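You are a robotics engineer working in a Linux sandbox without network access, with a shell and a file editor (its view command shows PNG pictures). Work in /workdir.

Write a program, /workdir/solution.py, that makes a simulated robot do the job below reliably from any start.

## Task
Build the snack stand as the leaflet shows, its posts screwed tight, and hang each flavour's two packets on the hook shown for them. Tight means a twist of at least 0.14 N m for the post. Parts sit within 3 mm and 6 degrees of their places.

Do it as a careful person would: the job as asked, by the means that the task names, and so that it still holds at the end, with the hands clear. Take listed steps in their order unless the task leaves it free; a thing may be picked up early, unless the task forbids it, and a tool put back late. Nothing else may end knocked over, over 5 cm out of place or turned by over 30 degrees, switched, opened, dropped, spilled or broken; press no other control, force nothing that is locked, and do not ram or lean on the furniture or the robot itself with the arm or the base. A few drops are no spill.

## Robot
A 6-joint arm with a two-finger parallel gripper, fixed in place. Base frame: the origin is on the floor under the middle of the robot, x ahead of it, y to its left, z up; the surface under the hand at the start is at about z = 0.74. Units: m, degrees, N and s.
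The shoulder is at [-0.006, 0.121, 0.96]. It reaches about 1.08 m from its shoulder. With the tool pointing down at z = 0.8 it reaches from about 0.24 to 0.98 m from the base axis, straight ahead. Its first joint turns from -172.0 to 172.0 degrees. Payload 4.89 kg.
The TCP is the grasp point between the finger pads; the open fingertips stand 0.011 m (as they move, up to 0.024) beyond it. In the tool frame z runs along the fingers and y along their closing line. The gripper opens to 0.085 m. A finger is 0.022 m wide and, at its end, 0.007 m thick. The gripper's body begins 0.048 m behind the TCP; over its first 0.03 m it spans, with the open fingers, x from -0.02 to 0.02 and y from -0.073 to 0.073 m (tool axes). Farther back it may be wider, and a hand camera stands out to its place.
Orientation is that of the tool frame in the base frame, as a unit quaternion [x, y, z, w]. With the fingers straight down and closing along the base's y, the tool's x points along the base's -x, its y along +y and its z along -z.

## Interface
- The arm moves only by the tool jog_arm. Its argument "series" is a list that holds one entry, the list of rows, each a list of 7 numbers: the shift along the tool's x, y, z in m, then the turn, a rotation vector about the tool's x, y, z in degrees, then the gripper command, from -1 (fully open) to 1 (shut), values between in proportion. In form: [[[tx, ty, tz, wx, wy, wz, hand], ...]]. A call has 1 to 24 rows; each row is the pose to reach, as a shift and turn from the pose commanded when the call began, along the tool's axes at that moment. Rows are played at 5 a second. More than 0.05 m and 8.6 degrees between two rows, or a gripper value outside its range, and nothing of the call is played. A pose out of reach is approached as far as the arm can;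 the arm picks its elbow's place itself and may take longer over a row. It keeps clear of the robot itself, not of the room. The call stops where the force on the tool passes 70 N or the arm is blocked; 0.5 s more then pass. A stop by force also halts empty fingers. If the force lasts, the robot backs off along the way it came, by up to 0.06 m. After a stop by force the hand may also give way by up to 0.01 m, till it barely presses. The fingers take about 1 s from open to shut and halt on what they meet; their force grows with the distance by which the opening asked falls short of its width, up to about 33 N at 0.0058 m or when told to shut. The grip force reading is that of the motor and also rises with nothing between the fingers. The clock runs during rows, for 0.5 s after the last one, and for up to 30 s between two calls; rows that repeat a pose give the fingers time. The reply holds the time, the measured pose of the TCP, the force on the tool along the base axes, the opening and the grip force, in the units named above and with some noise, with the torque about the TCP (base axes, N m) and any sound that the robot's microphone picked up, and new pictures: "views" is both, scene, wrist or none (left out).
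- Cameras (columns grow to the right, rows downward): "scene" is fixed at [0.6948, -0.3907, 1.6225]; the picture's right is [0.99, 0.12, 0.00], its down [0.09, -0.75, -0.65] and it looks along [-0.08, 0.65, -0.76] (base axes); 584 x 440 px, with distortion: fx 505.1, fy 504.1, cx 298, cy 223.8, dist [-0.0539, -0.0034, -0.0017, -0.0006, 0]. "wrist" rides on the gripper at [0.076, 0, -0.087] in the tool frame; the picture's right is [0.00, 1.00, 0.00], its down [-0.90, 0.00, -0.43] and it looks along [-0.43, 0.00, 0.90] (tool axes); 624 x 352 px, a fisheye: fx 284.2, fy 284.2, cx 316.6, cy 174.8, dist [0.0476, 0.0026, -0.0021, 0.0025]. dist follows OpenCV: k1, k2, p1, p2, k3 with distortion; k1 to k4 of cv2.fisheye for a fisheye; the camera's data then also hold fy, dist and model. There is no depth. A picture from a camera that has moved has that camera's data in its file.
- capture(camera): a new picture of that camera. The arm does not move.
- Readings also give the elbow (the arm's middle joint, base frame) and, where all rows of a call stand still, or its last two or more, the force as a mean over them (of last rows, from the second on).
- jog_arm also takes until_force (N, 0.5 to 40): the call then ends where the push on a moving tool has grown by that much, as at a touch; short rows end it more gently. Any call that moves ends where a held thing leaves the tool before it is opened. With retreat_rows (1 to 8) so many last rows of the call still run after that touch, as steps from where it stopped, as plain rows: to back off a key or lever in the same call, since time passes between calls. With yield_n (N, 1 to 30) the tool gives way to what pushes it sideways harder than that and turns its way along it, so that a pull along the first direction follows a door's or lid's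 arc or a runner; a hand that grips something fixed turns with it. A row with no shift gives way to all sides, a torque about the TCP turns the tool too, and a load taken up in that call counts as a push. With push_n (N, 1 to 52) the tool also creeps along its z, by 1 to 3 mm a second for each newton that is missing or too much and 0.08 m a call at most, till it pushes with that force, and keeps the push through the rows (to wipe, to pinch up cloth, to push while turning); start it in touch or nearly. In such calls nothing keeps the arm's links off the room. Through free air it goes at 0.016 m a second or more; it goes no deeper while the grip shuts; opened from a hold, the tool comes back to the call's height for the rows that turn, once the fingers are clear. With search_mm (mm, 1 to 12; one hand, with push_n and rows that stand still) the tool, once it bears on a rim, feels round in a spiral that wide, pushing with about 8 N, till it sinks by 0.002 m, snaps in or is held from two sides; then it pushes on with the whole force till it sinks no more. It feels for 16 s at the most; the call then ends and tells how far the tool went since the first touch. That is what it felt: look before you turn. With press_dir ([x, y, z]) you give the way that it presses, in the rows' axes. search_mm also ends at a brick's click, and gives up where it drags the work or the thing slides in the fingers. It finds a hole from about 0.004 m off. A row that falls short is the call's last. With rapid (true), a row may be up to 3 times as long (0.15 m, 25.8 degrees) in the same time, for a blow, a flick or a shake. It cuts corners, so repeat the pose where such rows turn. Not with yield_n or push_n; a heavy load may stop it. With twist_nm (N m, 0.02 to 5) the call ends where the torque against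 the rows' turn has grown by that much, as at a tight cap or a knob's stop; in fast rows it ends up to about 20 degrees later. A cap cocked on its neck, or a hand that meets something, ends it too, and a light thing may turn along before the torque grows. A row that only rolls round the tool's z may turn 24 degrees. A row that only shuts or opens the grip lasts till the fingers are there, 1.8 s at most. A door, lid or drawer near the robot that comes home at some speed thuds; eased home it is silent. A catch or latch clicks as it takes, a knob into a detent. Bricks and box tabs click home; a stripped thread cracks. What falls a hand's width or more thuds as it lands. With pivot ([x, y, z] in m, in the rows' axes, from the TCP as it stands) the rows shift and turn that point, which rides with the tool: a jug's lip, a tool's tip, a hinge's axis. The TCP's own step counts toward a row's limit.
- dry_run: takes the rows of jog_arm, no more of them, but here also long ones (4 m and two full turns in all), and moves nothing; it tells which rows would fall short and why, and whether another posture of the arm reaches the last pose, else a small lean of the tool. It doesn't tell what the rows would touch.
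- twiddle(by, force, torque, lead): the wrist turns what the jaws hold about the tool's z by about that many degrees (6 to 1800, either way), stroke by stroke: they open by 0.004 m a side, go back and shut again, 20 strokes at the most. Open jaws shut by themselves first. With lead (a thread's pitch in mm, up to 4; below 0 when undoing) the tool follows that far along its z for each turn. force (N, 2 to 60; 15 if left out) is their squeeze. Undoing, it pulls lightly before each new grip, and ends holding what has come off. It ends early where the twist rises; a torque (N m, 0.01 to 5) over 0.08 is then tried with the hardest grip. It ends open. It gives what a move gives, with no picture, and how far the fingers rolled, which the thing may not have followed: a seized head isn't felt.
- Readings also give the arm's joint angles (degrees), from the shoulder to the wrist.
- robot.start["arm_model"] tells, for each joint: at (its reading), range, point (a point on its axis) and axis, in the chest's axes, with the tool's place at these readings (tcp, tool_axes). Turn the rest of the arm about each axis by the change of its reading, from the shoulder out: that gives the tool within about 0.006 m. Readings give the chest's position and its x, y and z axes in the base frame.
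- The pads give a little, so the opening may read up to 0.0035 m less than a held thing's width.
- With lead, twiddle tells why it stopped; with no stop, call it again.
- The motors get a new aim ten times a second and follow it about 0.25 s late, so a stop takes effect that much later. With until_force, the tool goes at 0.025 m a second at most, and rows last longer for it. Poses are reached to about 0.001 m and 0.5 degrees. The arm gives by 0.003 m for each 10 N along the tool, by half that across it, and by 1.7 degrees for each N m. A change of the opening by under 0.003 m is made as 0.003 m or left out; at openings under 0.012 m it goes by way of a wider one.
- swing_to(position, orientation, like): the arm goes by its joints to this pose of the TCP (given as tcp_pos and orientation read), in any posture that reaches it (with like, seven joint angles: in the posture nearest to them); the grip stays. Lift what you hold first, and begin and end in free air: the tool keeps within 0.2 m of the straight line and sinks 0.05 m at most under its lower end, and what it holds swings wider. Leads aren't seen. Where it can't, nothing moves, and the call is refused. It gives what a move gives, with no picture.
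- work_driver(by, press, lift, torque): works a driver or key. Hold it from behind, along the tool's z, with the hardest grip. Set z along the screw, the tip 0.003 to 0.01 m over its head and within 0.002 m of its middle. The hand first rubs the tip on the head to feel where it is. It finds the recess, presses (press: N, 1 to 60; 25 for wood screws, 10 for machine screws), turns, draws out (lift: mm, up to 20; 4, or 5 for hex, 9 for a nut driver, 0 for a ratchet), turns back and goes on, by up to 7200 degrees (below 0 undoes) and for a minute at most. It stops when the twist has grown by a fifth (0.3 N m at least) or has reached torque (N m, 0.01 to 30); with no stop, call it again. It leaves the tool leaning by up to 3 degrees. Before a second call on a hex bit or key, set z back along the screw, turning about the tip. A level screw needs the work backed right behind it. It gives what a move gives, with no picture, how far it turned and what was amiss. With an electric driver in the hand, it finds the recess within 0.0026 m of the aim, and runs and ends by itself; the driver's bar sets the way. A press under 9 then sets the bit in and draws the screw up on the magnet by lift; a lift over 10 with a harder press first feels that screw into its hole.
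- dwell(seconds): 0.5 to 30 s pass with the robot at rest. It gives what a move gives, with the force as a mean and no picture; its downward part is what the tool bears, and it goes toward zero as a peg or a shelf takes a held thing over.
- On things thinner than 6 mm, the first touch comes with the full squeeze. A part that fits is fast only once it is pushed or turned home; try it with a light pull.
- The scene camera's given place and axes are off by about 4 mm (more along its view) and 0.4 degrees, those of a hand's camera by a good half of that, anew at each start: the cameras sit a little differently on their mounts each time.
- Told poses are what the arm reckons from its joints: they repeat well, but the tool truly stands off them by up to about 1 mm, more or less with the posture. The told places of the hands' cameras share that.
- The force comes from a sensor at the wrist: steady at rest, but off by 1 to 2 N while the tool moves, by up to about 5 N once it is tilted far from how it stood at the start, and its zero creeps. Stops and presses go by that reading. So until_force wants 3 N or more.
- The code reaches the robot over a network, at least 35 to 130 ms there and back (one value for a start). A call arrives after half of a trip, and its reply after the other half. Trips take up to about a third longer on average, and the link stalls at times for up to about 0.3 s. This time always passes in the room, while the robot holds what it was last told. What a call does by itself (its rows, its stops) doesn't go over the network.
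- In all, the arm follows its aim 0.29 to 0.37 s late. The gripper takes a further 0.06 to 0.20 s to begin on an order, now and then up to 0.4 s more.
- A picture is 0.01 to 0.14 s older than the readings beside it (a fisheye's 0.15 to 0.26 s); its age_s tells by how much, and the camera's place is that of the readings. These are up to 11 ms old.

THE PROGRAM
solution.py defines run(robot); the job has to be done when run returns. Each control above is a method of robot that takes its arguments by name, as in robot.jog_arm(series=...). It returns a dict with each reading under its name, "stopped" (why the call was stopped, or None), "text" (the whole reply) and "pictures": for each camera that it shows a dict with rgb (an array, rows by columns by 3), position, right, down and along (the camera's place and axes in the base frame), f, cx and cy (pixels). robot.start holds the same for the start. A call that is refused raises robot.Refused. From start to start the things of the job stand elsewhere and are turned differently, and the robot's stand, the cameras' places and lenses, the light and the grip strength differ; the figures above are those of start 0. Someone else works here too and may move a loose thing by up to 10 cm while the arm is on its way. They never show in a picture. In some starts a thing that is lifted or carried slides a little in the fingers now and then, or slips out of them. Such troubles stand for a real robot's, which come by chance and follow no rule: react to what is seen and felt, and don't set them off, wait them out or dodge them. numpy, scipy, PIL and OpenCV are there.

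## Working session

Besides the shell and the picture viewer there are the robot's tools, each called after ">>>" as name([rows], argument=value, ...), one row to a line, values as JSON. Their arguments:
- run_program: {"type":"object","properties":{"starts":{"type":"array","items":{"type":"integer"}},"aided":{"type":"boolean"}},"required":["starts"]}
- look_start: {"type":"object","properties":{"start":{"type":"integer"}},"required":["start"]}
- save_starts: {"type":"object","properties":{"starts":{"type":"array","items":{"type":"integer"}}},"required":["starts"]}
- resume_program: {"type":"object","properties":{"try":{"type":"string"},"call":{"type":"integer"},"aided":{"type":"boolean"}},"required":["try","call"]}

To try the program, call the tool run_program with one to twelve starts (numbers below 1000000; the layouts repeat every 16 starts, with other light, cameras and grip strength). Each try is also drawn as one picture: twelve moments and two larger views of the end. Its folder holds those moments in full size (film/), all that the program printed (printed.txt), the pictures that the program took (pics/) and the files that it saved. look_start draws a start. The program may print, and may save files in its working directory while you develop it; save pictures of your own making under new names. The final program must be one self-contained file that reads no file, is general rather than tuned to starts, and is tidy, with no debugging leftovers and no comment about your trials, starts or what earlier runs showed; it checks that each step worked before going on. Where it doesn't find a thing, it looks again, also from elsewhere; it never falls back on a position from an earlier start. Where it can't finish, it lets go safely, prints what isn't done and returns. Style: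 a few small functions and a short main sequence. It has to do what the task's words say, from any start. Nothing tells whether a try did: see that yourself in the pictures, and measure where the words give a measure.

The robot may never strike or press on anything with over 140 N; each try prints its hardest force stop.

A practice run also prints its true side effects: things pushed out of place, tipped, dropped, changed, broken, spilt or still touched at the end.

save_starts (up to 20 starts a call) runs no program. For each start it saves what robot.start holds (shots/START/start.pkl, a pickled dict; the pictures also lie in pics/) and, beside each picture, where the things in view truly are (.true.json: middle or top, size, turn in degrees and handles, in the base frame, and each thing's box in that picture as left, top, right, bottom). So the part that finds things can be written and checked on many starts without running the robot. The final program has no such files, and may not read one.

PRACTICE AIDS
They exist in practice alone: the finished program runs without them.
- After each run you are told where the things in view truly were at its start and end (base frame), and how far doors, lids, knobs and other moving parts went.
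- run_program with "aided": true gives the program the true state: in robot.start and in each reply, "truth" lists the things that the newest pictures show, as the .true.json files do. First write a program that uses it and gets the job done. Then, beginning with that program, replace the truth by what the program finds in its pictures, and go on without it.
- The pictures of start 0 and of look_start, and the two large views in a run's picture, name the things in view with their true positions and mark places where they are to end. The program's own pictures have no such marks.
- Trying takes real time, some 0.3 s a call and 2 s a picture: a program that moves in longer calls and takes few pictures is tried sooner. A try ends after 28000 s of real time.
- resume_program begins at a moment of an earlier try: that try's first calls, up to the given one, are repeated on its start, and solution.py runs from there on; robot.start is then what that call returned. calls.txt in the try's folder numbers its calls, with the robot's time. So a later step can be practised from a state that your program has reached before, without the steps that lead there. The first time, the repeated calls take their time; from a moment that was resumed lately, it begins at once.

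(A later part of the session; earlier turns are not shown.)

```bash
cd /workdir && cat src/f_plan.py src/g_bench.py
```

```text
# ---------------------------------------------------------------- planning

# The camera, the housing opposite it and the wrist, in the tool's frame.
BULK = [box(None, (30, 97), (-16, 16), (-122, -76)), box(None, (-58, -30), (-25, 25), (-135, -74)),
        rod(None, (0, 0, -72), (0, 0, -300), 84)]
MARGINS = {"leaflet": 20, "rail": 0.2, **dict.fromkeys((*FLAT, "sign"), 0.5)}
ROAM = 0.38  # the hand strays no farther from the way to the foot or a board: walls may be near
DETOUR = 6  # what it costs to set a thing down and take it again
ROUGH = 20  # a grasp that costs this much only serves to set a thing down another way


@lru_cache(None)
def hand_corners(opening):
    return np.concatenate([part.corners for part in hand_parts(opening) + BULK])


class Grasp:
    """A way to hold a thing: the fingertips go bite millimetres past a point on it, turned and tilted."""

    def __init__(self, kind, point, yaw, tilt, width, bite, cost, roll=0):
        self.kind, self.width, self.cost = kind, width, cost
        self.closing = width - 7.5 if kind in FLAVOURS and width > 6 else 0
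        self.opening, self.release = width + (10 if width > 50 else 16), max(width + 8, 14)
        tip = fingertip(self.closing or width)
        self.tool = shift(*point) @ turn("z", yaw) @ turn("y", tilt) @ DOWN @ turn("z", roll) @ shift(z=bite - tip)
        if kind in FLAVOURS and abs(unit(carry(self.tool, EYE) - HOLE * MM * UP)[1]) < 0.4:
            self.cost += ROUGH  # seen edge on, the hole cannot be measured

    @cached_property
    def back(self):
        """The step back along the fingers that takes them clear of the thing."""
        points = Thing(self.kind, inverse(self.tool)).skin() / MM
        return shift(z=points[abs(points[:, 0]) < 14, 2].min() - fingertip(self.opening) - 14)

    @cached_property
    def clean(self):
        """Whether the hand touches the thing only with its pads."""
        thing, parts = Thing(self.kind, inverse(self.tool)), hand_parts(self.width + 2) + BULK
        hand = Thing("hand", pose(), parts)
        return min(hand.distances(thing.skin()).min(), thing.distances(hand_corners(self.width + 2)).min()) > 0.3


def packet_grasps(kind):
    from_top = [Grasp(kind, (0, y, 96), yaw, tilt, 58, 8, abs(tilt) / 10 + abs(y) / 10)
                for y, yaw, tilt in grid((0, -3, 3), (90, 270), (0, -15, 15, -30, 30, -45, 45))]
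    by_seal = [Grasp(kind, (0, 0, 98), yaw, tilt, 2, 8, 10 + abs(tilt) / 10)
               for yaw, tilt in grid((0, 180), (0, -20, 20, -40, 40))]
    from_face = []
    leans = (-70, -53, -47, -40, -25, 0, 20, 30, 40, 50, 60, 70)
    for z, yaw, side, lean, depth in grid((7, 14, 28, 45, 62, 76), (90, 270), (-1, 1), leans, (7, 4)):
        sine, cosine = np.sin(np.radians(lean)), np.cos(np.radians(lean))
        bite = (depth - 11 * abs(sine)) / cosine  # the pads' leading corners go that deep past the middle
        point = (0, 0, z + bite * sine - 11 * cosine * np.sign(lean))
        from_face.append(Grasp(kind, point, yaw, side * (90 - lean), 58, bite, 12 - depth + abs(z - 45) / 15))
    return from_top + by_seal + from_face


# For things that have fallen over, as (points, yaws, tilts, width, bites, rolls).
# The rail is stood up by its middle pips, the sign by a socket.
ALL_ROUND = range(-165, 181, 15)
PINCHES = {
    "post": [([(0, 0, 122)], range(0, 360, 30), (-90, -55, -45, 45, 55, 90), 25, (3, 5, 9), 0)],
    "hook": [(grid(0, 0, (10, 14)), (0, 180), range(-90, 91, 15), 5, (-2, -0.5, 2, 4, 7), 0),
             (grid(0, (0, -3), (-6, 0)), (90, 270), ALL_ROUND, 18, (-2, 1, 4, 7), 0)],
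    "rail": [([(0, -y * 5.1, 30.2)], 90 * y, 62, 29, 0, 0) for y in (-1, 1)]
    + [(grid((-40, 40), 0, 10), 90, (-90, 90), 20, 5, (-90, 90))],
    "sign": [(grid(ENDS, 0, 5.6), (90, 270), 62, 17, (1, 2.5), 0),
             (grid((-50, 0, 50), 0, 46.5), 90, (-90, 90), 53, 1, (-90, 90))],
    **dict.fromkeys(FLAVOURS, [(grid((-12, 12), 0, 32), (0, 180), ALL_ROUND, 17, (6, 12), 0)]),
}


@lru_cache(None)
def grasps(kind):
    rough = [Grasp(kind, point, yaw, tilt, width, bite, ROUGH + (12 - bite) / 3, roll)
             for points, yaws, tilts, width, bites, rolls in PINCHES[kind] for point in points
             for yaw, tilt, bite, roll in grid(yaws, tilts, bites, rolls)]
    if kind == "post":
        usual = [Grasp(kind, (0, 0, 122), yaw, tilt, 25, 13, abs(tilt) / 10)
                 for yaw, tilt in grid(range(0, 360, 30), (0, -10, 10, -20, 20, -30, 30, -45, 45))]
    elif kind == "hook":
        usual = [Grasp(kind, (0, 0, 10), yaw, tilt, 18 if yaw % 180 else 5, 4, abs(tilt) / 10 + yaw % 180 / 60)
                 for yaw, tilt in grid((0, 90, 180, 270), (0, -15, 15))]
    elif kind in ("rail", "sign"):
        height, width, bite = (10, 6, 5) if kind == "rail" else (58, 4, 12)
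        usual = [Grasp(kind, (x if yaw else -x, 0, height), yaw, tilt, width, bite, abs(tilt) / 10 + (50 - x) / 25)
                 for x, yaw, tilt in grid((50, 0, -50), (0, 180), (0, -15, 15, -30, 30))]
    else:
        usual = packet_grasps(kind)
    return usual + [grasp for grasp in rough if grasp.clean]


class Goal:
    """Where a thing is to go: its poses on the way in, from a look at a distance to its rest, on a base."""

    def __init__(self, way, base=None, seat=None, cost=0):
        self.way, self.base, self.seat, self.cost = way, base, seat, cost

    def poses(self):
        return [self.base.pose @ step for step in self.way] if self.base else self.way


class Room:
    """Tells where the hand and the arm may go among the things."""

    def __init__(self, stand, others, ceiling, spare=0):
        self.stand, self.others, self.things, self.ceiling = stand, others, stand + others, ceiling
        self.margins = [(-1 if thing.kind in FLAVOURS and thing in stand else MARGINS.get(thing.kind, 1.5))
                        + spare * (thing.kind not in FLAT) for thing in self.things]
        self.skins = [thing.skin() for thing in self.things]
        self.bounds = [(skin.min(0) - 0.08, skin.max(0) + 0.08) for skin in self.skins]
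        self.ways = np.concatenate([np.linspace((0, 0), thing.pose[:2, 3], 8)
                                    for thing in self.things if thing.kind in FLAT])

    def stray(self, points):
        return np.linalg.norm(points[:, None, :2] - self.ways, axis=2).min(1).max()

    def reaches(self, point):
        return self.stray(point[None]) < ROAM - 0.06 and np.hypot(*point[:2]) > 0.35

    def allows(self, tool, opening, apart_from=None):
        posture, corners = Posture(tool), carry(tool, hand_corners(opening))
        arm = np.concatenate([np.linspace(*link, n) for link, n in zip(itertools.pairwise(posture.joints), (3, 3, 8))])
        hand, both = Thing("hand", tool, hand_parts(opening) + BULK), np.r_[corners, arm]
        if (not posture.possible or corners[:, 2].min() < TABLE or arm[:, 2].min() < TABLE + 0.09
                or self.stray(corners) > ROAM or self.stray(arm[:6]) > ROAM - 0.05):
            return False
        for thing, margin, skin, (low, high) in zip(self.things, self.margins, self.skins, self.bounds):
            if thing is not apart_from and (both.max(0) > low).all() and (both.min(0) < high).all():
                gaps = (hand.distances(skin).min(), thing.distances(corners).min(),
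                        np.linalg.norm(skin[::3, None] - arm, axis=2).min() / MM - 72)
                if min(gaps) < margin:
                    return False
        return True

    def allows_leaving(self, tool, grasp, opening, apart_from=None):
        """Whether the open hand can draw back from this pose and rise."""
        way = [tool, tool @ twist(untwist(grasp.back) / 2), tool @ grasp.back]
        return (all(self.allows(step, opening, apart_from) for step in way)
                and all(self.allows(step, opening, apart_from)
                        for step in ascent(way[-1], hand_corners(opening), self.ceiling)[1:]))

    def allows_taking(self, thing, grasp):
        tool, closed = thing.pose @ grasp.tool, round(grasp.closing or grasp.width)
        return (all(self.allows(shift(z=z) @ tool, closed, thing) for z in (0, 30))
                and self.allows_leaving(tool, grasp, grasp.opening))

    def allows_putting(self, thing, grasp, goal, held):
        """held is the tool's pose in the thing's frame."""
        tools = [step @ held for step in goal.poses()]
        swept = np.concatenate([Thing(thing.kind, step).skin() for step in goal.poses()[:2]])
        return (all(Posture(tool).possible for tool in tools)
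                and all(other.distances(swept).min() > 3 for other in self.others if other is not thing)
                and all(self.allows(tool, round(grasp.closing or grasp.width), thing) for tool in tools[::-1])
                and self.allows_leaving(tools[-1], grasp, grasp.release, thing))

    def is_handy(self, thing, goal):
        """Whether the thing, once at this goal, could be taken plainly or, if it lies, so as to be stood up."""
        laid = Thing(thing.kind, goal.poses()[-1])
        room = Room(self.stand, [laid if other is thing else other for other in self.others], self.ceiling)
        steep = STEEP if thing.kind in ("rail", "sign") else -0.6
        return any(room.allows_taking(laid, grasp) for grasp in grasps(thing.kind)
                   if (grasp.cost < DETOUR / 2 if is_upright(laid.pose) else grasp.tool[2, 2] < steep))

    def plan(self, choices, limit=np.inf):
        """The cheapest thing, grasp and goal that work together, out of (thing, goals) pairs."""
        options = []
        for thing, goals in choices:
            ends = [(goal, goal.poses()[-1]) for goal in goals]
            for grasp in grasps(thing.kind):
                taking = Posture(thing.pose @ grasp.tool)
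                for goal, end in ends if taking.possible and grasp.cost < limit else ():
                    if end[2] @ grasp.tool[:, 2] < STEEP and not (goal.seat and grasp.cost >= ROUGH):
                        putting = Posture(end @ grasp.tool)
                        cost = (grasp.cost + goal.cost + taking.strain + putting.strain
                                + abs(taking.roll - putting.roll) / 1000 + 10 * putting.slant * bool(goal.seat))
                        options += [(cost, thing, grasp, goal)] * (putting.possible and bool(cost < limit))
        allows_taking, is_handy = lru_cache(None)(self.allows_taking), lru_cache(None)(self.is_handy)
        wary = Room(self.stand, self.others, self.ceiling, spare=6)
        for _, thing, grasp, goal in sorted(options, key=lambda option: option[0]):
            if (allows_taking(thing, grasp) and (goal.seat or is_handy(thing, goal))
                    and (self if goal.seat else wary).allows_putting(thing, grasp, goal, grasp.tool)):
                return thing, grasp, goal
        return None


# ---------------------------------------------------------------- keeping track of the things

COUNTS = {**dict.fromkeys(FIXTURES, 1), "post": 2, "rail": 1, "sign": 1, "hook": 3, **dict.fromkeys(FLAVOURS, 2)}
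# Where the camera looks from, as (yaw, pitch, distance): on a tour, round a place, and close to one thing.
TOUR = {"hook board": [(-20, 0, 0.37), (40, -10, 0.35)],
        "foot": [(110, 0, 0.36), (10, 20, 0.4), (0, -15, 0.33), (-110, 0, 0.36)],
        "packet board": [(-90, 0, 0.42), (-30, 10, 0.42), (30, 0, 0.42), (90, 0, 0.42)]}
ROUND = [(-100, 0, 0.38), (-45, 15, 0.38), (0, -15, 0.38), (45, 15, 0.38), (100, 0, 0.38)]
CLOSE = [(120, 5, 0.26), (40, 10, 0.26), (0, -20, 0.23), (-40, 10, 0.26), (-120, 5, 0.26)]
# How things may be set down on the table, as (cost, turn): upright, or lying on the way there.
# The raised sign leaves space for the fingers that hold it by a socket.
PARKED = {
    "post": [(0, shift())],
    "rail": [(0, shift()), (10, turn("x", 90)), (10, turn("x", -90))],
    "sign": [(0, shift()), (5, shift(z=5.5)), (10, turn("x", 97)), (10, turn("x", -97))],
    "hook": [(0, turn("x", 7)), (10, turn("x", -90)), (10, turn("y", 90)), (10, turn("y", -90))],
    **dict.fromkeys(FLAVOURS, [(0, shift())] + [(10, turn("x", side) @ shift(z=-54)) for side in (-90, 90)]),
}


class Bench:
    """The things on the table as last seen, and the hand that moves among them."""

    def __init__(self, robot):
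        self.arm, self.lens = Arm(robot), Lens()
        self.stand, self.others = [], []  # the stand begins with its foot
        self.table = None  # a chart of the whole table
        self.target = None  # the thing that was handled or inspected last
        self.grasp = self.hold = None  # hold is the tool's pose in the target's frame while it is held

    @property
    def things(self):
        return self.stand + self.others

    def missing(self):
        counts = {kind: count - sum(thing.kind == kind for thing in self.things) for kind, count in COUNTS.items()}
        return {kind: count for kind, count in counts.items() if count > 0}

    def forget(self, thing):
        self.others = [other for other in self.others if other is not thing]

    def ceiling(self):
        """The height above which everything but the leaflet is cleared."""
        crowned = any(thing.kind == "sign" and thing.point()[2] > TABLE + 0.1 for thing in self.things)
        return TABLE + (0.26 if crowned else 0.205)

    def room(self, *more, without=()):
        return Room(self.stand, [thing for thing in (*self.others, *more) if thing not in without], self.ceiling())

    def load(self):
        """Points of the hand and of what it holds, in the tool's frame."""
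        held = [carry(inverse(self.hold), part.corners) for part in self.target.parts] if self.arm.carried else []
        return np.concatenate([hand_corners(self.arm.opening), *held])

    def rise(self):
        self.arm.follow(ascent(self.arm.aim, self.load(), self.ceiling()), stride=30)

    def travel(self, tool, opening=None, descend=True):
        """Goes up, across above everything, and down to the pose."""
        self.rise()
        self.arm.opening = opening or self.arm.opening
        load, height = self.load(), self.ceiling()
        down = ascent(lifted(tool, load, 0), load, height)[::-1]
        self.arm.follow([lifted(step, load, height) for step in crossing(self.arm.aim, down[0])])
        if descend:
            self.arm.follow(down, stride=30)

    def look(self):
        return View(self.arm.picture(), self.lens)

    def view(self, point, yaw, pitch, distance, room=None):
        """A picture of a point, toward the bearing yaw as far as there is space; from low down only in a room."""
        aside, corners, space = (yaw - bearing(point) + 180) % 360 - 180, hand_corners(WIDE), self.stand and self.room()
        inward = (self.stand[0].point() - point) * (1, 1, 0) if space else 0
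        for pull, share in grid((0, 0.15, 0.3, 0.6, 1), (1, 0.75, 0.5, 0.25, 0)):
            tool = turn("z", bearing(point) + share * aside) @ DOWN @ turn("y", -pitch)
            tool[:3, 3] = point + pull * inward - tool[:3, :3] @ (EYE + distance * SIGHT)
            tool = lifted(rolled(tool, np.clip(Posture(tool).roll, -150, 150)), corners, TABLE + 0.13)
            way = ascent(tool, corners, self.ceiling())
            if not space or space.allows(way[-1], WIDE):
                break
        self.travel(tool, WIDE, descend=room and all(room.allows(step, WIDE) for step in way))
        return self.look()

    def views(self, point, stations, turned=0, room=None):
        return [self.view(point, bearing(point) + yaw + turned, *rest, room) for yaw, *rest in stations]

    def tour(self, turned=0):
        return [view for kind, stations in TOUR.items() for thing in self.things if thing.kind == kind
                for view in self.views(thing.point(z=25), stations, turned)]

    def chart(self, views, centre, half):
        return Chart(views, centre, half, [thing for thing in self.things if thing.kind not in FLAT])

    def survey(self):
        """Finds the foot and the boards from high up, then everything from nearer by."""
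        views = []
        for radius, pitch, yaws in ((0.75, 5, (60, 20, -20)), (0.62, -10, (-35, 0, 35, 68))):
            self.stand = []
            views += [self.view(carry(turn("z", yaw), np.array([radius, 0, TABLE])), yaw, pitch, 0.58) for yaw in yaws]
            self.lens.balance(views)
            chart = Chart(views, (0.3, 0), 1.0)
            self.stand = find("foot", 1, chart, [])
            self.others = [thing for kind in BOARDS for thing in find(kind, 1, chart, self.stand)]
            if len(self.things) == 3:
                break
        if not self.stand:
            raise Trouble("the foot is nowhere to be seen")
        views = self.tour()
        self.lens.balance(views)
        calibrate(self.lens, self.stand[0], views)
        self.others, self.target, self.table = [], self.stand[0], Chart(views, self.stand[0].point(), 0.62)
        for kind, count in COUNTS.items():
            self.others += find(kind, count, self.table, self.things)
        self.locate_stand(self.table)
        if self.missing():
            self.search(self.chart(views, self.stand[0].point(), 0.62))

    def search(self, chart):
        """Looks closely at what in a chart may be the missing things, and adopts the likeliest."""
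        for kind, count in self.missing().items():
            if kind in FIXTURES:
                self.others += find(kind, count, Chart(chart.views, self.stand[0].point(), 0.7), self.things)
                continue
            trials = []
            for guess in find_anyhow(kind, count + 2, chart, self.things):
                if sum(share > SURE for share, _ in trials) < count and self.room().reaches(guess.centre()):
                    views = self.views(guess.centre(), CLOSE, room=self.room(guess))
                    near = self.chart(views, guess.centre(), np.ptp(guess.skin(), axis=0).max() / 2 + 0.06)
                    known = self.things + [thing for share, thing in trials if share > SURE]
                    trials += [(thing.share, thing) for thing in find_anyhow(kind, 1, near, known)]
            self.others += best_of(trials, count, self.things)

    def move_stand(self, place):
        step = place @ inverse(self.stand[0].pose)
        for thing in self.stand:
            thing.pose = step @ thing.pose

    def align_stand(self, views, spreads=(3, 3, 0, 0, 0, 1)):
        """Corrects the stand's place by its foot, posts and rail, and tells what share of them was found."""
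        frame = [thing for thing in self.stand if thing.kind in ("foot", "post", "rail")]
        twins = [Thing(thing.kind, thing.pose) for thing in frame]
        share = measure(twins, views, [thing for thing in self.things if thing not in frame], spreads)
        if share > GONE:
            self.move_stand(twins[0].pose)
        return share

    def locate_stand(self, chart):
        """Sets the stand, with all that is on it, where and which way round it fits best."""
        known, trials = self.stand[0].pose, []
        for place in [known] + [foot.pose for _, foot in itertools.islice(guesses(chart, "foot"), 1)]:
            for yaw in (0, 180):
                self.move_stand(place @ turn("z", yaw))
                trials.append((np.nan_to_num(self.align_stand(chart.views, LEVEL)), self.stand[0].pose))
        share, place = max(trials, key=lambda trial: trial[0])
        self.move_stand(place if share > GONE else known)
        if not share > GONE:
            raise Trouble("the stand is nowhere to be seen")

    def is_gone(self, thing, views):
        """Whether the views should show the thing where it was, and do not; follows it if it was only nudged."""
        scene, twin = [other for other in self.things[1:] if other is not thing], Thing(thing.kind, thing.pose)
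        share = measure([Thing(thing.kind, thing.pose)], views, scene, (1, 1, 1, 1, 1, 1), reaches=(3, 2))
        nudged = fit(twin, views, scene, LEVEL if thing.kind in FIXTURES else LOOSE) > max(share + 0.1, 0.6)
        if nudged and not overlaps(twin, [other for other in scene if other.kind == thing.kind]):
            thing.pose = twin.pose
            return False
        return share < GONE

    def review(self, place=None, turned=0):
        """Looks round a place, or over the whole table, for whatever is no longer where it was."""
        if place is None:
            centre, half, views = self.stand[0].point(), 0.62, self.tour(turned)
        else:
            centre, half = np.r_[place[:2], TABLE + 0.02], 0.3
            views = self.views(centre, ROUND, turned)
        if np.linalg.norm(self.stand[0].point() - centre) < 0.25:
            self.locate_stand(Chart(views, self.stand[0].point(), 0.3))
        self.others = [thing for thing in self.others if not self.is_gone(thing, views)]
        self.search(self.chart(views, centre, half))

    def parkings(self, thing, shunned=()):
        """Goals on the bare table, well within reach and away from the stand and the shunned things."""
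        chart = self.table
        bare = (cv2.blur(chart.level("table", 0), (5, 5)) > 130).astype(np.uint8)
        for other in self.things:
            if other is not thing:
                cells = cv2.convexHull(((other.skin() - chart.origin)[:, 1::-1] / chart.CELL).astype(np.int32))
                cv2.fillConvexPoly(bare, cells, 0)
                cv2.polylines(bare, [cells], True, 0, 40 if other in shunned else 16 if other.kind == "foot" else 1)
        gaps = cv2.distanceTransform(bare, cv2.DIST_L2, 5) * chart.CELL
        spots = chart.origin + np.argwhere(gaps[::4, ::4, None] > 0.012) * 4 * chart.CELL
        spots = spots[abs(np.linalg.norm(spots[:, :2], axis=1) - 0.68) < 0.22]
        goals = []
        for (cost, rest), yaw in itertools.product(PARKED[thing.kind], range(0, 360, 30)):
            turned = turn("z", yaw) @ shift(z=-(Thing(thing.kind, pose()).skin() @ rest[2, :3]).min() / MM) @ rest
            cells = (spots[:, None] + Thing(thing.kind, turned).skin()[::7] - chart.origin)[..., :2] / chart.CELL
            room = gaps[tuple(np.clip(cells.astype(int), 0, chart.size - 1).T)].min(0)
            costs = np.linalg.norm(spots - self.stand[0].point(), axis=1) + 30 * np.maximum(0.05 - room, 0)
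            free = room > 0.012
            while free.any():
                best = np.argmin(np.where(free, costs, np.inf))
                way = [pose(spots[best] + z * MM * UP) @ turned for z in (50, 8, 0)]
                goals.append(Goal(way, cost=DETOUR + cost + costs[best]))
                free &= np.linalg.norm(spots - spots[best], axis=1) > 0.12
        return goals
```

```bash
cd /workdir && cat src/h_hand.py src/i_job.py
```

```text
# ---------------------------------------------------------------- handling

# Offsets in millimetres to try in turn, when setting a thing on from above and when threading a packet.
NUDGES = [(0, 0), (0, 1), (0, -1), (1.5, 0), (-1.5, 0), (1.5, 2), (-1.5, -2), (-1.5, 2), (1.5, -2)]
THREADINGS = [(0, 0, 0), (0, 0, -2.5), (0, 0, 2.5), (2.5, 0, -1), (-2.5, 0, -1), (0, 0, -5)]
SWINGS = (0, -15, 15, -35, 35, -55, 55, -75, 75, -100, 100)  # degrees that a packet may have swung in the fingers
# How far from its place a thing may be, in millimetres, and yet be on its way in rather than caught.
SLACK = {"post": 5.5, "rail": 29, "sign": 10.5, "hook": 8.5, **dict.fromkeys(FLAVOURS, 10)}


def reach_for(bench, thing, grasp):
    """Brings the open fingers round a thing, after seeing that it is still there."""
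    arm, twin = bench.arm, Thing(thing.kind, thing.pose)
    bench.target, bench.grasp = thing, grasp
    bench.travel(thing.pose @ grasp.tool @ grasp.back, grasp.opening)
    views, scene = [bench.look()], [other for other in bench.things[1:] if other is not thing]
    if thing in bench.stand:
        if bench.align_stand(views, LEVEL) < GONE:
            raise Trouble("the stand is not where it was")
    elif measure([twin], views, scene, (8, 8, 0.3, 0.5, 0.5, 8)) > (GONE / 2 if thing.share > SURE else GONE):
        thing.pose = twin.pose
    else:
        bench.forget(thing)
        raise Trouble(f"the {thing.kind} is not where it was")
    thing.set_on_table()
    tool = thing.pose @ grasp.tool
    arm.settle(tool @ grasp.back)
    if arm.follow([tool], stride=4, until_force=4):
        if gap(arm.tool, tool) > 2:
            let_go(bench, grasp.opening)
            raise Trouble(f"the fingers met something at the {thing.kind}")
        arm.follow([shift(z=1.5) @ arm.aim])


def let_go(bench, opening):
    """Opens the fingers and draws them back."""
    bench.hold = None
    bench.arm.grip(opening)
    bench.arm.follow([bench.arm.aim @ bench.grasp.back], stride=10)


def take(bench, thing, grasp):
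    arm = bench.arm
    reach_for(bench, thing, grasp)
    x, _, z = carry(inverse(thing.pose @ grasp.tool), arm.tool[:3, 3]) / MM
    arm.grip(grasp.closing)
    if not arm.grips(grasp.width):
        let_go(bench, grasp.opening)
        bench.forget(thing)
        raise Trouble(f"the fingers did not close on the {thing.kind}")
    bench.hold, thing.share = grasp.tool @ shift(x, 0, z), 0
    if arm.follow([shift(z=30) @ arm.aim], stride=4, until_force=15):
        raise Trouble(f"the {thing.kind} is caught")
    arm.carried = grasp.width


def measure_held(bench, view):
    """Sees how far the thing has slid down between the pads and how far it has swung; tells whether it is seen."""
    thing, tool, soft = bench.target, view.hand.pose, bench.grasp.closing > 0
    frame = tool @ turn("y", np.degrees(np.arctan2(-tool[2, 0], -tool[2, 2]))) @ shift(z=15)
    spreads = (0.5, 0.3, 4, 0.5, 8, 2) if soft else (0.3, 0.3, 3, 0.3, 2 if bench.grasp.cost >= ROUGH else 0.2, 0.1)
    scene, trials = [other for other in bench.things if other is not thing], []
    held, parts = inverse(frame) @ tool @ inverse(bench.hold), soft and squeezed(thing.kind, round(bench.arm.width))
    for slide, swing in grid((0, 6), SWINGS) if soft else grid((0, 4), 0):
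        twin = Thing(thing.kind, frame @ shift(z=slide) @ turn("y", swing) @ held, parts)
        share = np.nan_to_num(measure([twin], [view], scene, spreads, frame, (10, 6, 4, 3) if soft else (6, 4, 2, 2)))
        trials.append((share - slide / 60 - min(abs(swing), 35) / 250, twin.pose))
    share, where = max(trials, key=lambda trial: trial[0])
    if share > GONE / 2:
        bench.hold = inverse(where) @ tool
    thing.pose = tool @ inverse(bench.hold)
    return share > GONE / 2 or not soft


def take_aim(bench, goal):
    """Measures the held thing and its goal in one picture."""
    view = bench.look()
    measure_held(bench, view)
    swung = angle(bench.hold[:3, 2], bench.grasp.tool[:3, 2]) > 5
    if swung and not bench.room().allows_putting(bench.target, bench.grasp, goal, bench.hold):
        raise Trouble(f"the {bench.target.kind} has swung in the fingers")
    if goal.base and bench.align_stand([view]) < GONE / 2:
        raise Trouble("the stand is not where it was")
    if goal.base and goal.base.kind == "hook":
        measure([goal.base], [view], bench.things, (0.5, 0.3, 0.3, 0.5, 0.3, 3), goal.base.pose)


def shortfall(bench, goal):
    """How far the held thing is from its rest, in millimetres along the goal's axes."""
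    return carry(inverse(goal.poses()[-1]), (bench.arm.tool @ inverse(bench.hold))[:3, 3]) / MM


def touch_down(bench, goal):
    bench.arm.follow([shift(z=-4 - shortfall(bench, goal)[2]) @ bench.arm.aim], stride=2.5, until_force=4)


def saddle(bench, goal):
    """Rubs a hook across the rail till its legs slip over, then along it till it drops between the pips."""
    along, across, _ = goal.poses()[-1][:3, :3].T * MM
    for sweep, height in [(2.5 * across, SLACK["hook"])] * 3 + [(4 * along, 2)]:
        if height < shortfall(bench, goal)[2] < (30 if height > 2 else SLACK["hook"]):
            bench.arm.rub(sweep)
            touch_down(bench, goal)


def has_gone_in(bench, goal):
    """Looks whether the held thing is as good as in its place."""
    thing, rest = bench.target, goal.poses()[-1]
    mark = shift(z=HOLE if thing.kind in FLAVOURS else 0)
    return (measure_held(bench, bench.look()) and gap(thing.pose @ mark, rest @ mark) < SLACK[thing.kind]
            and angle(thing.pose[:3, 2], rest[:3, 2]) < 20)


def put(bench, goal):
    """Feels the held thing into its place, trying again a little aside if it catches, and lets go."""
    arm, thing = bench.arm, bench.target
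    hanging = goal.base and thing.kind in FLAVOURS
    force = 15 if goal.base and thing.kind in ("rail", "sign") else 4  # on two pins, pushing on sets a thing straight
    bench.travel(goal.poses()[0] @ bench.hold)
    for nudge in THREADINGS if hanging else NUDGES:
        take_aim(bench, goal)
        way = [step @ shift(*nudge) @ bench.hold for step in goal.poses()]
        arm.settle(way[1])
        arm.follow(way[2:] if hanging else [shift(z=-4) @ way[-1]], stride=2.5, until_force=force)
        if goal.base and thing.kind == "hook":
            saddle(bench, goal)
        if not goal.base or has_gone_in(bench, goal):
            break
        arm.follow([step for step in way[::-1] if gap(step, way[-1]) > gap(arm.tool, way[-1])], stride=6)
    else:
        raise Trouble(f"the {thing.kind} does not go in")
    thing.pose = goal.poses()[-1]
    thing.set_on_table(within=8)
    let_go(bench, bench.grasp.release)


def set_down(bench):
    """Lowers whatever is in the fingers till it bears, and lets go."""
    arm = bench.arm
    arm.grip(bench.grasp.closing)
    if arm.grips(max(arm.width, 2)):
        depth = carry(arm.aim, hand_corners(round(arm.width)))[:, 2].min() - TABLE
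        with contextlib.suppress(Trouble):
            arm.follow([pose(-depth * UP) @ arm.aim], stride=4, until_force=3)
    bench.target.pose = arm.tool @ inverse(bench.hold)
    bench.forget(bench.target)
    let_go(bench, bench.grasp.opening)


def empty_hand(bench):
    """Parks what is still safely held, or else lets go where the hand is."""
    arm, thing = bench.arm, bench.target
    if arm.carried and arm.grips(arm.carried):
        room, goals = bench.room(), sorted(bench.parkings(thing), key=lambda goal: goal.cost)
        goal = next((goal for goal in goals if room.allows_putting(thing, bench.grasp, goal, bench.hold)), None)
        if goal:
            put(bench, goal)
    if bench.hold is not None:
        set_down(bench)


# ---------------------------------------------------------------- the stand

RAIL = shift(0, 37.5, 139)  # the rail's place on the foot
STRADDLE = 26  # the opening for pushing a packet along a wire
HUNG = 0.42  # the share of its outline that a packet on a wire has to show


class Seat:
    """A place for one thing, which comes down through the given heights and rests on the seats below."""

    def __init__(self, name, kind, place=None, heights=(), below=()):
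        self.name, self.kind, self.place, self.heights, self.below = name, kind, place, heights, below
        self.thing, self.done = None, False

    def goals(self, bench):
        yaws = {"post": range(0, 360, 30), "hook": [0]}.get(self.kind, (0, 180))
        return [Goal([self.place @ shift(z=z) @ turn("z", yaw) for z in self.heights], bench.stand[0], self)
                for yaw in yaws]

    def sittings(self, bench):
        """The poses that a thing may have here: a load tips the rail forward on its pins."""
        return [bench.stand[0].pose @ RAIL @ turn("x", lean) @ inverse(RAIL) @ self.place for lean in (0, 3, 6)]

    def holds(self, bench, thing):
        offsets = [carry(inverse(sitting), thing.point()) / MM for sitting in self.sittings(bench)]
        return angle(thing.pose[:3, 2], UP) < 10 and any((abs(offset) < (3.5, 3, 2.7)).all() for offset in offsets)

    def shows(self, bench, views):
        """Measures the seat's thing in these views and tells whether it sits well."""
        thing, sittings = self.thing, self.sittings(bench)
        scene, twins = [other for other in bench.things if other is not thing], [Thing(self.kind, s) for s in sittings]
        shares = [np.nan_to_num(measure([twin], views, scene, (4, 4, 4, 4, 4, 4))) for twin in twins]
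        if max(shares) < GONE:
            return False
        thing.pose = twins[np.argmax(shares - 0.03 * np.arange(len(shares)))].pose
        seated = self.holds(bench, thing)
        if seated and self.kind != "hook":
            thing.pose = min(sittings, key=lambda sitting: gap(sitting, thing.pose))
        return seated

    def inspect(self, bench):
        """Sees from both sides, a hook also from above, and if need be from two more, whether the thing sits well."""
        bench.target, facing, views = self.thing, bearing(bench.stand[0].pose[:3, 1]), []
        for stations in ([(-45, 10), *[(0, -22)] * (self.kind == "hook"), (45, 10)], [(65, 22), (-65, 22)]):
            views += [bench.view(self.thing.centre(), facing + yaw, pitch, 0.25) for yaw, pitch in stations]
            share = bench.align_stand(views)
            if self.shows(bench, views):
                return True
        if share < GONE / 2:
            raise Trouble("the stand is not where it was")
        return False

    def verify(self, bench):
        if not self.inspect(bench):
            self.vacate(bench)
            raise Trouble(f"the {self.name} is not in its place")

    def mount(self, bench, thing):
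        bench.forget(thing)
        bench.stand.append(thing)
        self.thing = thing

    def vacate(self, bench):
        bench.stand.remove(self.thing)
        bench.others.append(self.thing)
        self.thing, self.done = None, False

    def prepare(self, bench):
        """What is to be done before a thing is brought."""

    def finish(self, bench):
        """What is left to do once the thing is in."""


class Stud(Seat):
    """A post's place; the post stands 5 mm higher till it is screwed down."""

    def sittings(self, bench):
        return [bench.stand[0].pose @ self.place @ shift(z=z) for z in (0, 5)]

    def finish(self, bench):
        post, room = self.thing, bench.room()
        upright = [grasp for grasp in grasps("post") if grasp.cost == 0 and room.allows_taking(post, grasp)]
        if not upright:
            raise Trouble(f"the {self.name} is out of reach")
        reach_for(bench, post, min(upright, key=lambda grasp: abs(Posture(post.pose @ grasp.tool).roll + 40)))
        tight = any(bench.arm.tighten() for _ in range(5))
        let_go(bench, bench.grasp.opening)
        if not (tight and self.inspect(bench) and gap(post.pose, self.sittings(bench)[0]) < 1):
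            raise Trouble(f"the {self.name} is not screwed down tight")


class Wire(Seat):
    """A packet's place on a hook, in front of an inner packet or else next to the rail."""

    def __init__(self, name, kind, hook, inner=None):
        super().__init__(name, kind, below=[inner or hook])
        self.hook, self.inner = hook, inner
        self.home = 28.5 if inner else 9.5  # the nearer to the rail it ends, the less its weight tips that

    def hole(self, packet):
        """Where a packet's hole is: aside of the wire, out along it, and above where it would hang."""
        return carry(inverse(self.hook.thing.pose), packet.point(z=HOLE)) / MM * (1, -1, 1) + (0, 0, 14.5)

    def goals(self, bench):
        goals, nearest = [], min(self.hole(self.inner.thing)[1] + 18.5, 54) if self.inner else 22
        for spare, yaw in grid((0, 10), (0, 180)):
            out = nearest + spare
            way = [(110, 6.3), (92, 6.3), (80, 6.3), (68, 3.5), (out, 3.5), (out, 1)]
            goals.append(Goal([shift(0, -y, z - 14.5 - HOLE) @ turn("z", yaw) for y, z in way],
                              self.hook.thing, self, spare / 2))
        return goals

    def holds(self, bench, thing):
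        return (abs(self.hole(thing) - (0, 45, 0)) < (8, 45, 8)).all() and angle(thing.pose[:3, 2], UP) < 25

    def shows(self, bench, views):
        """Counts the packets along the wire."""
        packets = [seat.thing for seat in (self.inner, self) if seat]
        scene, found = [thing for thing in bench.things if thing not in packets], []
        for _ in packets:
            trials = []
            for out in range(10, 81, 7):
                frame = pose(self.hook.thing.point(0, -out, -14.5), bench.stand[0].pose[:3, :3])
                twin = Thing(self.kind, frame @ shift(z=-HOLE))
                share = measure([twin], views, scene + found, (1.5, 5, 1.5, 5, 4, 8), frame)
                if share > HUNG and self.holds(bench, twin) and all(gap(twin.pose, t.pose) > 11 for t in found):
                    trials.append((share, twin))
            if not trials:
                return False
            found.append(max(trials, key=lambda trial: trial[0])[1])
        for packet, twin in zip(packets, sorted(found, key=lambda twin: self.hole(twin)[1])):
            packet.pose = twin.pose
        return True

    def vacate(self, bench):
        bench.stand.remove(self.thing)
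        self.thing, self.done = None, False

    def prepare(self, bench):
        """Measures the hook afresh, as each packet tips it a little."""
        if self.inner:
            self.hook.inspect(bench)
        else:
            self.hook.verify(bench)

    def finish(self, bench):
        """Slides the packet home with the sides of the fingers, which straddle the wire."""
        out, room = self.hole(self.thing)[1], bench.room()
        ways = [[self.hook.thing.pose @ shift(0, -12 - y, z + fingertip(STRADDLE)) @ turn("z", yaw) @ DOWN
                 for y, z in ((out + 8, 25), (out + 8, -20), (self.home, -20))] for yaw in (90, 270)]
        ways = [way for way in ways if all(room.allows(tool, STRADDLE, self.thing) for tool in way)]
        if ways and out > self.home + 4:
            way = min(ways, key=lambda way: Posture(way[0]).strain)
            bench.travel(way[0], STRADDLE)
            bench.arm.follow(way[1:], stride=3, until_force=4)
            bench.arm.follow(way[1::-1], stride=6)
            self.verify(bench)


def leaflet_steps():
    """The seats, step by step as the leaflet shows them."""
    posts = [Stud(f"{side} post", "post", shift(x, 37.5, 9), (45, 17, 5)) for side, x in zip(("left", "right"), ENDS)]
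    rail = Seat("rail", "rail", RAIL, (55, 41, 0), posts)
    hooks = [Seat(f"hook for the {colour} packets", "hook", RAIL @ shift(x, 0, 20), (40, 26, 0), [rail])
             for colour, x in zip(FLAVOURS, SEATS)]
    first = [Wire(f"first {colour} packet", colour, hook) for colour, hook in zip(FLAVOURS, hooks)]
    second = [Wire(f"second {inner.kind} packet", inner.kind, inner.hook, inner) for inner in first]
    sign = Seat("sign", "sign", RAIL @ shift(z=20), (35, 21, 0), [rail])
    return [posts[:1], posts[1:], [rail], hooks, first, second, [sign]]


# ---------------------------------------------------------------- the job

PATIENCE = 24  # rounds without gain before giving up


def neighbours(bench, things, reach):
    """The loose things that lie within so many millimetres of these, the nearest first."""
    gaps = {other: min(thing.distances(other.skin()).min() for thing in things)
            for other in bench.others if other.kind in PARKED and other not in things}
    return sorted((other for other in gaps if gaps[other] < reach), key=gaps.get)


def clear_away(bench, things, shunned=()):
    return bench.room().plan([(thing, bench.parkings(thing, shunned)) for thing in things])


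def detours(bench, room, thing):
    """The parkings that would leave a thing handier than it is."""
    if not room.is_handy(thing, Goal([thing.pose])):
        return bench.parkings(thing)
    return [] if is_upright(thing.pose) else [goal for goal in bench.parkings(thing) if is_upright(goal.way[-1])]


def choose(bench, seats):
    """The next move toward filling the seats: straight there or by way of the table, clearing the way if need be."""
    direct = [(thing, seat.goals(bench)) for seat in seats for thing in bench.others if thing.kind == seat.kind]
    wanted = list(dict.fromkeys(thing for thing, _ in direct))
    near = neighbours(bench, wanted + bench.stand[:1], 45)
    for group in [[]] + [[other] for other in near] + [near] * (len(near) > 1):
        room = bench.room(without=group)
        plan = room.plan(direct, DETOUR) or room.plan(direct + [(one, detours(bench, room, one)) for one in wanted])
        if plan := clear_away(bench, group, wanted) if plan and group else plan:
            return plan
    return None


def move(bench, thing, grasp, goal):
    if goal.seat:
        goal.seat.prepare(bench)
    take(bench, thing, grasp)
    put(bench, goal)
    if goal.seat:
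        goal.seat.mount(bench, thing)
        goal.seat.verify(bench)


def advance(bench, seats):
    """Does the next thing for the open seats of a step; tells whether there was anything that could be done."""
    for seat in seats:
        for thing in bench.others:
            if not seat.thing and thing.kind == seat.kind and thing.share and seat.holds(bench, thing):
                seat.mount(bench, thing)
        if seat.thing:
            seat.finish(bench)
            seat.done = True
            return True
    litter = [thing for thing in neighbours(bench, bench.stand[:1], 20) if thing.kind in FLAVOURS]
    plan = seats[0].kind == "post" and clear_away(bench, litter) or choose(bench, seats)
    if plan:
        move(bench, *plan)
    return bool(plan)


def recheck(bench, seats):
    """Makes sure of the things that could have come off: those with nothing on them that are not screwed on."""
    for seat in seats[::-1]:
        carries = any(other.thing and seat in other.below for other in seats)
        if seat.thing and not carries and not (seat.kind == "post" and seat.done):
            seat.verify(bench)
            if seat.kind in FLAVOURS:
                seat.finish(bench)


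def recover(bench, seats):
    """Empties the hand, looks round where the trouble was, and checks the stand."""
    place = bench.target.centre() if bench.hold is None else bench.arm.tool[:3, 3]
    empty_hand(bench)
    bench.review(place)
    recheck(bench, seats)


def build(bench, steps):
    """Works through the steps till all is seen to be in place, or nothing has been gained for long."""
    seats, turns = sum(steps, []), itertools.cycle((35, 75, -30))
    most, patience, troubled = 0, PATIENCE, False
    while patience > 0:
        try:
            if troubled:
                recover(bench, seats)
            troubled = False
            step = next(filter(None, ([seat for seat in step if not seat.done] for step in steps)), None)
            if not step:
                return recheck(bench, seats)
            if not advance(bench, step):
                patience -= 5
                bench.review(turned=next(turns))
        except (Trouble, ValueError) as trouble:
            print("Looking again:", trouble)
            troubled = True
        done = sum(seat.done for seat in seats)
        most, patience = max(most, done), PATIENCE if done > most else patience - 1
    raise Trouble("no more headway")


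def withdraw(bench):
    """Lets go of whatever is held and lifts the hand clear."""
    for action in (empty_hand, empty_hand, Bench.rise):
        with contextlib.suppress(Trouble, ValueError):
            action(bench)


def run(robot):
    bench, steps = Bench(robot), leaflet_steps()
    try:
        bench.survey()
        build(bench, steps)
        print("The stand is built and filled.")
    except (Trouble, ValueError, robot.Refused) as trouble:
        left = [seat.name for seats in steps for seat in seats if not seat.done]
        print(f"Stopped: {trouble}. Not done: {', '.join(left) or 'the last check'}.")
    withdraw(bench)
```

```bash
cd /workdir && cat dev/mc.py && cat dev/fake.py && ls tmp/stuck | wc -l && grep -c . tmp/mc0.txt tmp/mc1.txt && head -30 tmp/mc0.txt
```

```text
"""Monte-Carlo: drop the thing being carried somewhere along its way; can the planner still seat it?  mc.py part parts n [kinds]"""
import sys,copy; ARGS=sys.argv[1:]; sys.argv=['x']; sys.path.insert(0,'/workdir/dev')
from fake import *
def apply(b,thing,grasp,goal):
    thing.pose=goal.poses()[-1]
    if goal.seat:
        if thing.kind in FLAVOURS: thing.pose=goal.seat.hook.thing.pose@shift(0,-goal.seat.home,-107.5)
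        if thing.kind=='post': thing.pose=thing.pose@shift(z=-5)
        goal.seat.mount(b,thing); goal.seat.done=True
def bench(k):
    F,others=layout(k); m,corner=pickle.load(open(f'/workdir/tmp/table{k}.pkl','rb'))
    b=Bench(Fake(shift(450,364,1003)@DOWN)); b.stand=[F]; b.others=others; b.table=Chart([],corner[:2]+.62,.62); b.table.levels['table',0]=m
    return b,leaflet_steps()
def next_plan(b,steps):
    step=next(filter(None,([s for s in st if not s.done] for st in steps)),None)
    if not step: return 'done'
    litter=[t for t in neighbours(b,b.stand[:1],20) if t.kind in FLAVOURS]
    return step[0].kind=='post' and clear_away(b,litter) or choose(b,step)
def snap(b,steps): return list(b.stand),list(b.others),[(t,t.pose) for t in b.things],[(s,s.thing,s.done) for s in sum(steps,[])]
def restore(b,S):
    b.stand,b.others=list(S[0]),list(S[1])
    for t,p in S[2]: t.pose=p
    for s,t,d in S[3]: s.thing,s.done=t,d
LYING={'post':[turn('x',87.7)],'rail':[turn('x',90),turn('x',-90),shift()],'sign':[turn('x',97),turn('x',-97)],'hook':[turn('y',90),turn('y',-90),turn('y',90),turn('y',-90),turn('x',7),turn('x',-90)],**dict.fromkeys(FLAVOURS,[turn('x',90),turn('x',-90)])}
def drop(b,thing,end,rng):
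    a=thing.centre(); hb=[t for t in b.others if t.kind=='hook board'][0]; pb=[t for t in b.others if t.kind=='packet board'][0]
    for _ in range(300):
        s=np.clip(rng.uniform(-.2,1.2),0,1); p=a+(end-a)*s+rng.normal(size=3)*.05
        t=Thing(thing.kind,turn('z',rng.uniform(0,360))@LYING[thing.kind][rng.integers(len(LYING[thing.kind]))]); t.pose=pose(p-t.centre())@t.pose
        sk=t.skin(); t.pose=pose((TABLE-sk[:,2].min())*UP)@t.pose; sk=t.skin(); flat=np.c_[sk[:,:2],np.full(len(sk),TABLE+.006)]; where='table'
        if (t.centre()-pb.point())@np.array([.707,.707,0])<-.16: return None,'floor'
        for o in b.things:
            if o.kind in FLAT:
                f=(o.distances(flat)<0).mean()
                if f>.6: t.pose=pose((.008 if o.kind=='foot' else .01)*UP)@t.pose; where=o.kind
        if all(o.distances(t.skin()).min()>-.5 for o in b.things if o is not thing): return t.pose,where
    return None,'none'
if __name__=='__main__':
    part,parts,n=map(int,ARGS[:3]); kinds=ARGS[3:]; out=[]
    for k in range(16)[part::parts]:
        rng=np.random.default_rng(k); b,steps=bench(k)
        while (plan:=next_plan(b,steps))!='done':
            thing,grasp,goal=plan; S=snap(b,steps); kind='packet' if thing.kind in FLAVOURS else thing.kind
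            if goal.seat and (not kinds or kind in kinds):
                for i in range(n*(2 if kind in('rail','sign') else 1)):
                    P,where=drop(b,thing,Thing(thing.kind,goal.poses()[0]).centre(),rng); res=[]; t0=time.process_time()
                    if P is not None:
                        thing.pose=P; step=[s for st in steps for s in st if goal.seat in st and s.kind==thing.kind and (not s.done)][-1:]
                        for s in sum(steps,[]): s.done=s.done or s is not goal.seat
                        spare=[o for o in b.others if o.kind==thing.kind and o is not thing]
                        if kind in('hook','post'): b.others=[o for o in b.others if o not in spare]
                        else:
                            for o in spare: o.kind={'blue':'black'}.get(o.kind,'blue')
                        while len(res)<6 and (q:=choose(b,[goal.seat])):
                            res.append(('' if q[0] is thing else q[0].kind+':')+('seat' if q[2].seat else 'up' if is_upright(q[2].way[-1]) else 'lie')); apply(b,*q)
                            if res[-1]=='seat': break
                        for o in spare: o.kind=thing.kind
                        ok=res[-1:]==['seat']; c=Thing(thing.kind,P).centre()
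                        print(k,kind,where,'OK' if ok else 'STUCK',res,f'r{np.hypot(*c[:2]):.2f}',(carry(inverse(b.stand[0].pose),c)/MM).round()[:2],f'{time.process_time()-t0:.0f}s',flush=True)
                        restore(b,S)
                        if not ok: pickle.dump((k,[(t.kind,t.pose) for t in b.stand],[(t.kind,P if t is thing else t.pose) for t in b.others],b.others.index(thing),goal.seat.name),open(f'/workdir/tmp/stuck/{k}_{kind}_{len(out)}.pkl','wb'))
                        out.append(ok)
                    else: print(k,kind,where,'LOST')
            apply(b,*plan)
"""kinematic dry test of planning and paths on the true layouts (no pictures)"""
import sys; sys.path.insert(0,'/workdir/dev')
from data import *
import time
g=loadsrc(); globals().update(g)
np.set_printoptions(suppress=True,linewidth=200,precision=3)
class Fake:
    class Refused(Exception): pass
    def __init__(s,T): s.T=T; s.w=85; s.t=0; s.calls=0; s.pics=0; s.start=s.reply(); s.worst={}; s.bench=None; s.hold=None
    def reply(s):
        return dict(tcp_pos=s.T[:3,3].copy(),orientation=Rotation.from_matrix(s.T[:3,:3]).as_quat(),gripper_width=s.w*MM,gripper_force=5,stopped=None,text='rose to the torque')
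    def jog_arm(s,series,views,**kw):
        rows=np.array(series[0]); assert 1<=len(rows)<=24
        d=np.diff(np.r_[np.zeros((1,7)),rows],axis=0); assert np.linalg.norm(d[:,:3],axis=1).max()<=.05 and np.linalg.norm(d[:,3:6],axis=1).max()<=8.6,d
        T0=s.T; b=s.bench; s.w=(1-rows[-1,6])*42.5
        b.held=b.target if b.arm.carried else None
        if b.held: s.w=max(s.w,b.grasp.width-4*(b.grasp.closing>0))
        elif s.hold and s.w<s.hold: s.w=s.hold-(2 if s.hold>10 else 0)
        for r in rows:
            P=T0@twist(np.r_[r[:3]*1000,r[3:6]])
            if 'until_force' in kw and b.held and s.goal and (P@inverse(b.hold))[2,3]<s.goal.poses()[-1][2,3]-.001: s.T=s.goal.poses()[-1]@b.hold; s.t+=3; return {**s.reply(),'stopped':'touch'}
            s.T=T0@twist(np.r_[r[:3]*1000,r[3:6]]); p=Posture(s.T)
            if p.stretch>.812 or abs(p.roll)>172: print('   REACH',p.stretch,p.roll,s.T[:3,3])
            if CHECK:
                hand=Thing('hand',s.T,hand_parts(round(s.w))+BULK); H=Thing(b.held.kind,s.T@inverse(b.hold)) if b.held else None
                for t in b.things:
                    if t is b.held or np.linalg.norm(t.centre()-s.T[:3,3])>.4: continue
                    sk=t.skin(); q=hand.distances(sk).min()
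                    if not (s.hold and t is s.target): s.worst['hand-'+t.kind]=min(s.worst.get('hand-'+t.kind,99),q)
                    if H and 'until_force' not in kw and t not in b.stand: k=H.kind+'-'+t.kind; s.worst[k]=min(s.worst.get(k,99),H.distances(sk).min())
        s.t+=len(rows)*.2+.6; s.calls+=1; s.pics+=views!='none'
        return s.reply()
    def twiddle(s,**kw): s.t+=110; s.w=36; return s.reply()
class V:
    def __init__(s,reply,lens): s.hand=Thing('hand',tool_pose(reply),[0])
g['View']=V; g['measure_held']=lambda b,v:setattr(b.target,'pose',v.hand.pose@inverse(b.hold)) or True; g['measure']=lambda *a,**k:1.0
def _shows(s,b,v):
    if b.pushed is s: s.thing.pose=s.hook.thing.pose@shift(0,-s.home,-107.5); b.pushed=None; OUT.append('(push)')
    return True
_fin=Wire.finish
def _finish(s,b):
    b.pushed=s; b.arm.robot.target=s.thing; _fin(s,b)
    if b.pushed and s.hole(s.thing)[1]>s.home+6: OUT.append('(NOPUSH)')
    b.pushed=None
Wire.shows=_shows; Wire.finish=_finish; Bench.pushed=None; OUT=[]
def layout(k):
    T=truth(g,SURVEYS[k]); F=[t for t in T if t.kind=='foot'][0]; F.pose[2,3]=TABLE
    for t in T:
        if t.kind in FLAVOURS and t.pose[2,2]<.5:
            if F.distances(t.skin()).min()<-1.5 or t.skin()[:,2].min()<TABLE-.004:
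                c=pose(t.centre()); yaw=pose(rotation=np.eye(3)); x=t.pose[:3,0]; tilt=angle(t.pose[:3,2],UP)-90
                alt=c@twist([0,0,0,*(x*0)])@inverse(c)@t.pose@shift(z=54)@turn('x',2*tilt*np.sign(t.pose[2,1]))@shift(z=-54)
                if F.distances(Thing(t.kind,alt).skin()).min()>F.distances(t.skin()).min(): t.pose=alt
    for t in T:
        if t.kind in FLAVOURS: t.set_on_table()
    return F,[t for t in T if t is not F]
CHECK='check' in sys.argv
def play(k,F,others,quiet=False):
    m,corner=pickle.load(open(f'/workdir/tmp/table{k}.pkl','rb'))
    fake=Fake(shift(450,364,1003)@DOWN); out=OUT; out.clear()
    def survey(b):
        fake.bench=b; b.stand=[F]; b.target=F; b.others=others; b.tour(); b.table=Chart([],corner[:2]+.62,.62); b.table.levels['table',0]=m
    Bench.survey=survey; Bench.review=lambda b,*a,**k:print('   REVIEW',a,k)
    take0,put0=TAKE,PUT
    def take1(b,t,gr):
        fake.hold=gr.width; fake.target=t; out.append(f"{t.kind[:3]}[c{gr.cost:.1f} l{angle(-UP,(t.pose@gr.tool)[:3,2]):.0f}]"); take0(b,t,gr)
    def put1(b,goal):
        fake.goal=goal; P=goal.poses()[-1]; out.append(('>' if goal.seat else f'>PARK({P[0,3]:.2f},{P[1,3]:.2f},up{angle(P[:3,2],UP):.0f})')+' '); put0(b,goal)
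    g['take'],g['put']=take1,put1
    t0=time.process_time(); run(fake)
    print(k,f'cpu {time.process_time()-t0:.0f} sim {fake.t:.0f} calls {fake.calls} pics {fake.pics}',''.join(out).replace('[c0.0 l0]',''),{k:round(float(v),1) for k,v in fake.worst.items() if v<3})
TAKE,PUT=take,put
if __name__=='__main__':
    for k in range(int(sys.argv[1]),int(sys.argv[2])): play(k,*layout(k))
67
tmp/mc0.txt:120
tmp/mc1.txt:120
0 post foot OK ['up', 'seat'] r0.77 [-30.  33.] 1s
0 post foot OK ['up', 'seat'] r0.81 [86. 13.] 1s
0 rail hook board OK ['seat'] r0.75 [-256.   88.] 0s
0 rail hook board OK ['lie', 'up', 'seat'] r0.71 [-261.   44.] 1s
0 hook foot STUCK [] r0.74 [-70.  23.] 1s
0 hook foot OK ['up', 'seat'] r0.75 [-4.  2.] 4s
0 hook foot STUCK [] r0.76 [-10.  10.] 0s
0 packet foot OK ['seat'] r0.77 [ 93. -39.] 1s
0 packet floor LOST
0 packet table OK ['up', 'seat'] r0.70 [  93. -134.] 2s
0 packet table OK ['up', 'seat'] r0.67 [  42. -126.] 2s
0 packet packet board OK ['lie', 'up', 'seat'] r0.89 [319. -82.] 7s
0 packet table OK ['up', 'seat'] r0.66 [  61. -160.] 2s
0 sign hook board OK ['lie', 'up', 'seat'] r0.79 [-274.  128.] 2s
0 sign hook board OK ['up', 'seat'] r0.73 [-241.   60.] 2s
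2 post foot OK ['up', 'seat'] r0.70 [30. 12.] 1s
2 post packet board STUCK [] r0.80 [235.  33.] 1s
2 rail table OK ['up', 'seat'] r0.79 [ 13. 101.] 1s
2 rail hook board OK ['seat'] r0.68 [-377.  -17.] 0s
2 hook foot OK ['up', 'seat'] r0.62 [-64. -51.] 2s
2 hook hook board OK ['lie', 'up', 'seat'] r0.55 [-282. -127.] 6s
2 hook table OK ['seat'] r0.58 [-120.  -90.] 0s
2 packet table OK ['lie', 'seat'] r0.59 [-18. -97.] 4s
2 packet foot OK ['lie', 'up', 'seat'] r0.64 [-14. -43.] 4s
2 packet table OK ['up', 'seat'] r0.61 [ 41. -95.] 2s
2 packet foot STUCK [] r0.65 [-76. -23.] 3s
2 packet table OK ['up', 'seat'] r0.56 [  68. -154.] 2s
2 packet table OK ['up', 'seat'] r0.57 [  81. -151.] 2s
2 sign hook board OK ['up', 'seat'] r0.68 [-325.   -2.] 2s
2 sign foot STUCK [] r0.68 [-18.   3.] 0s
```

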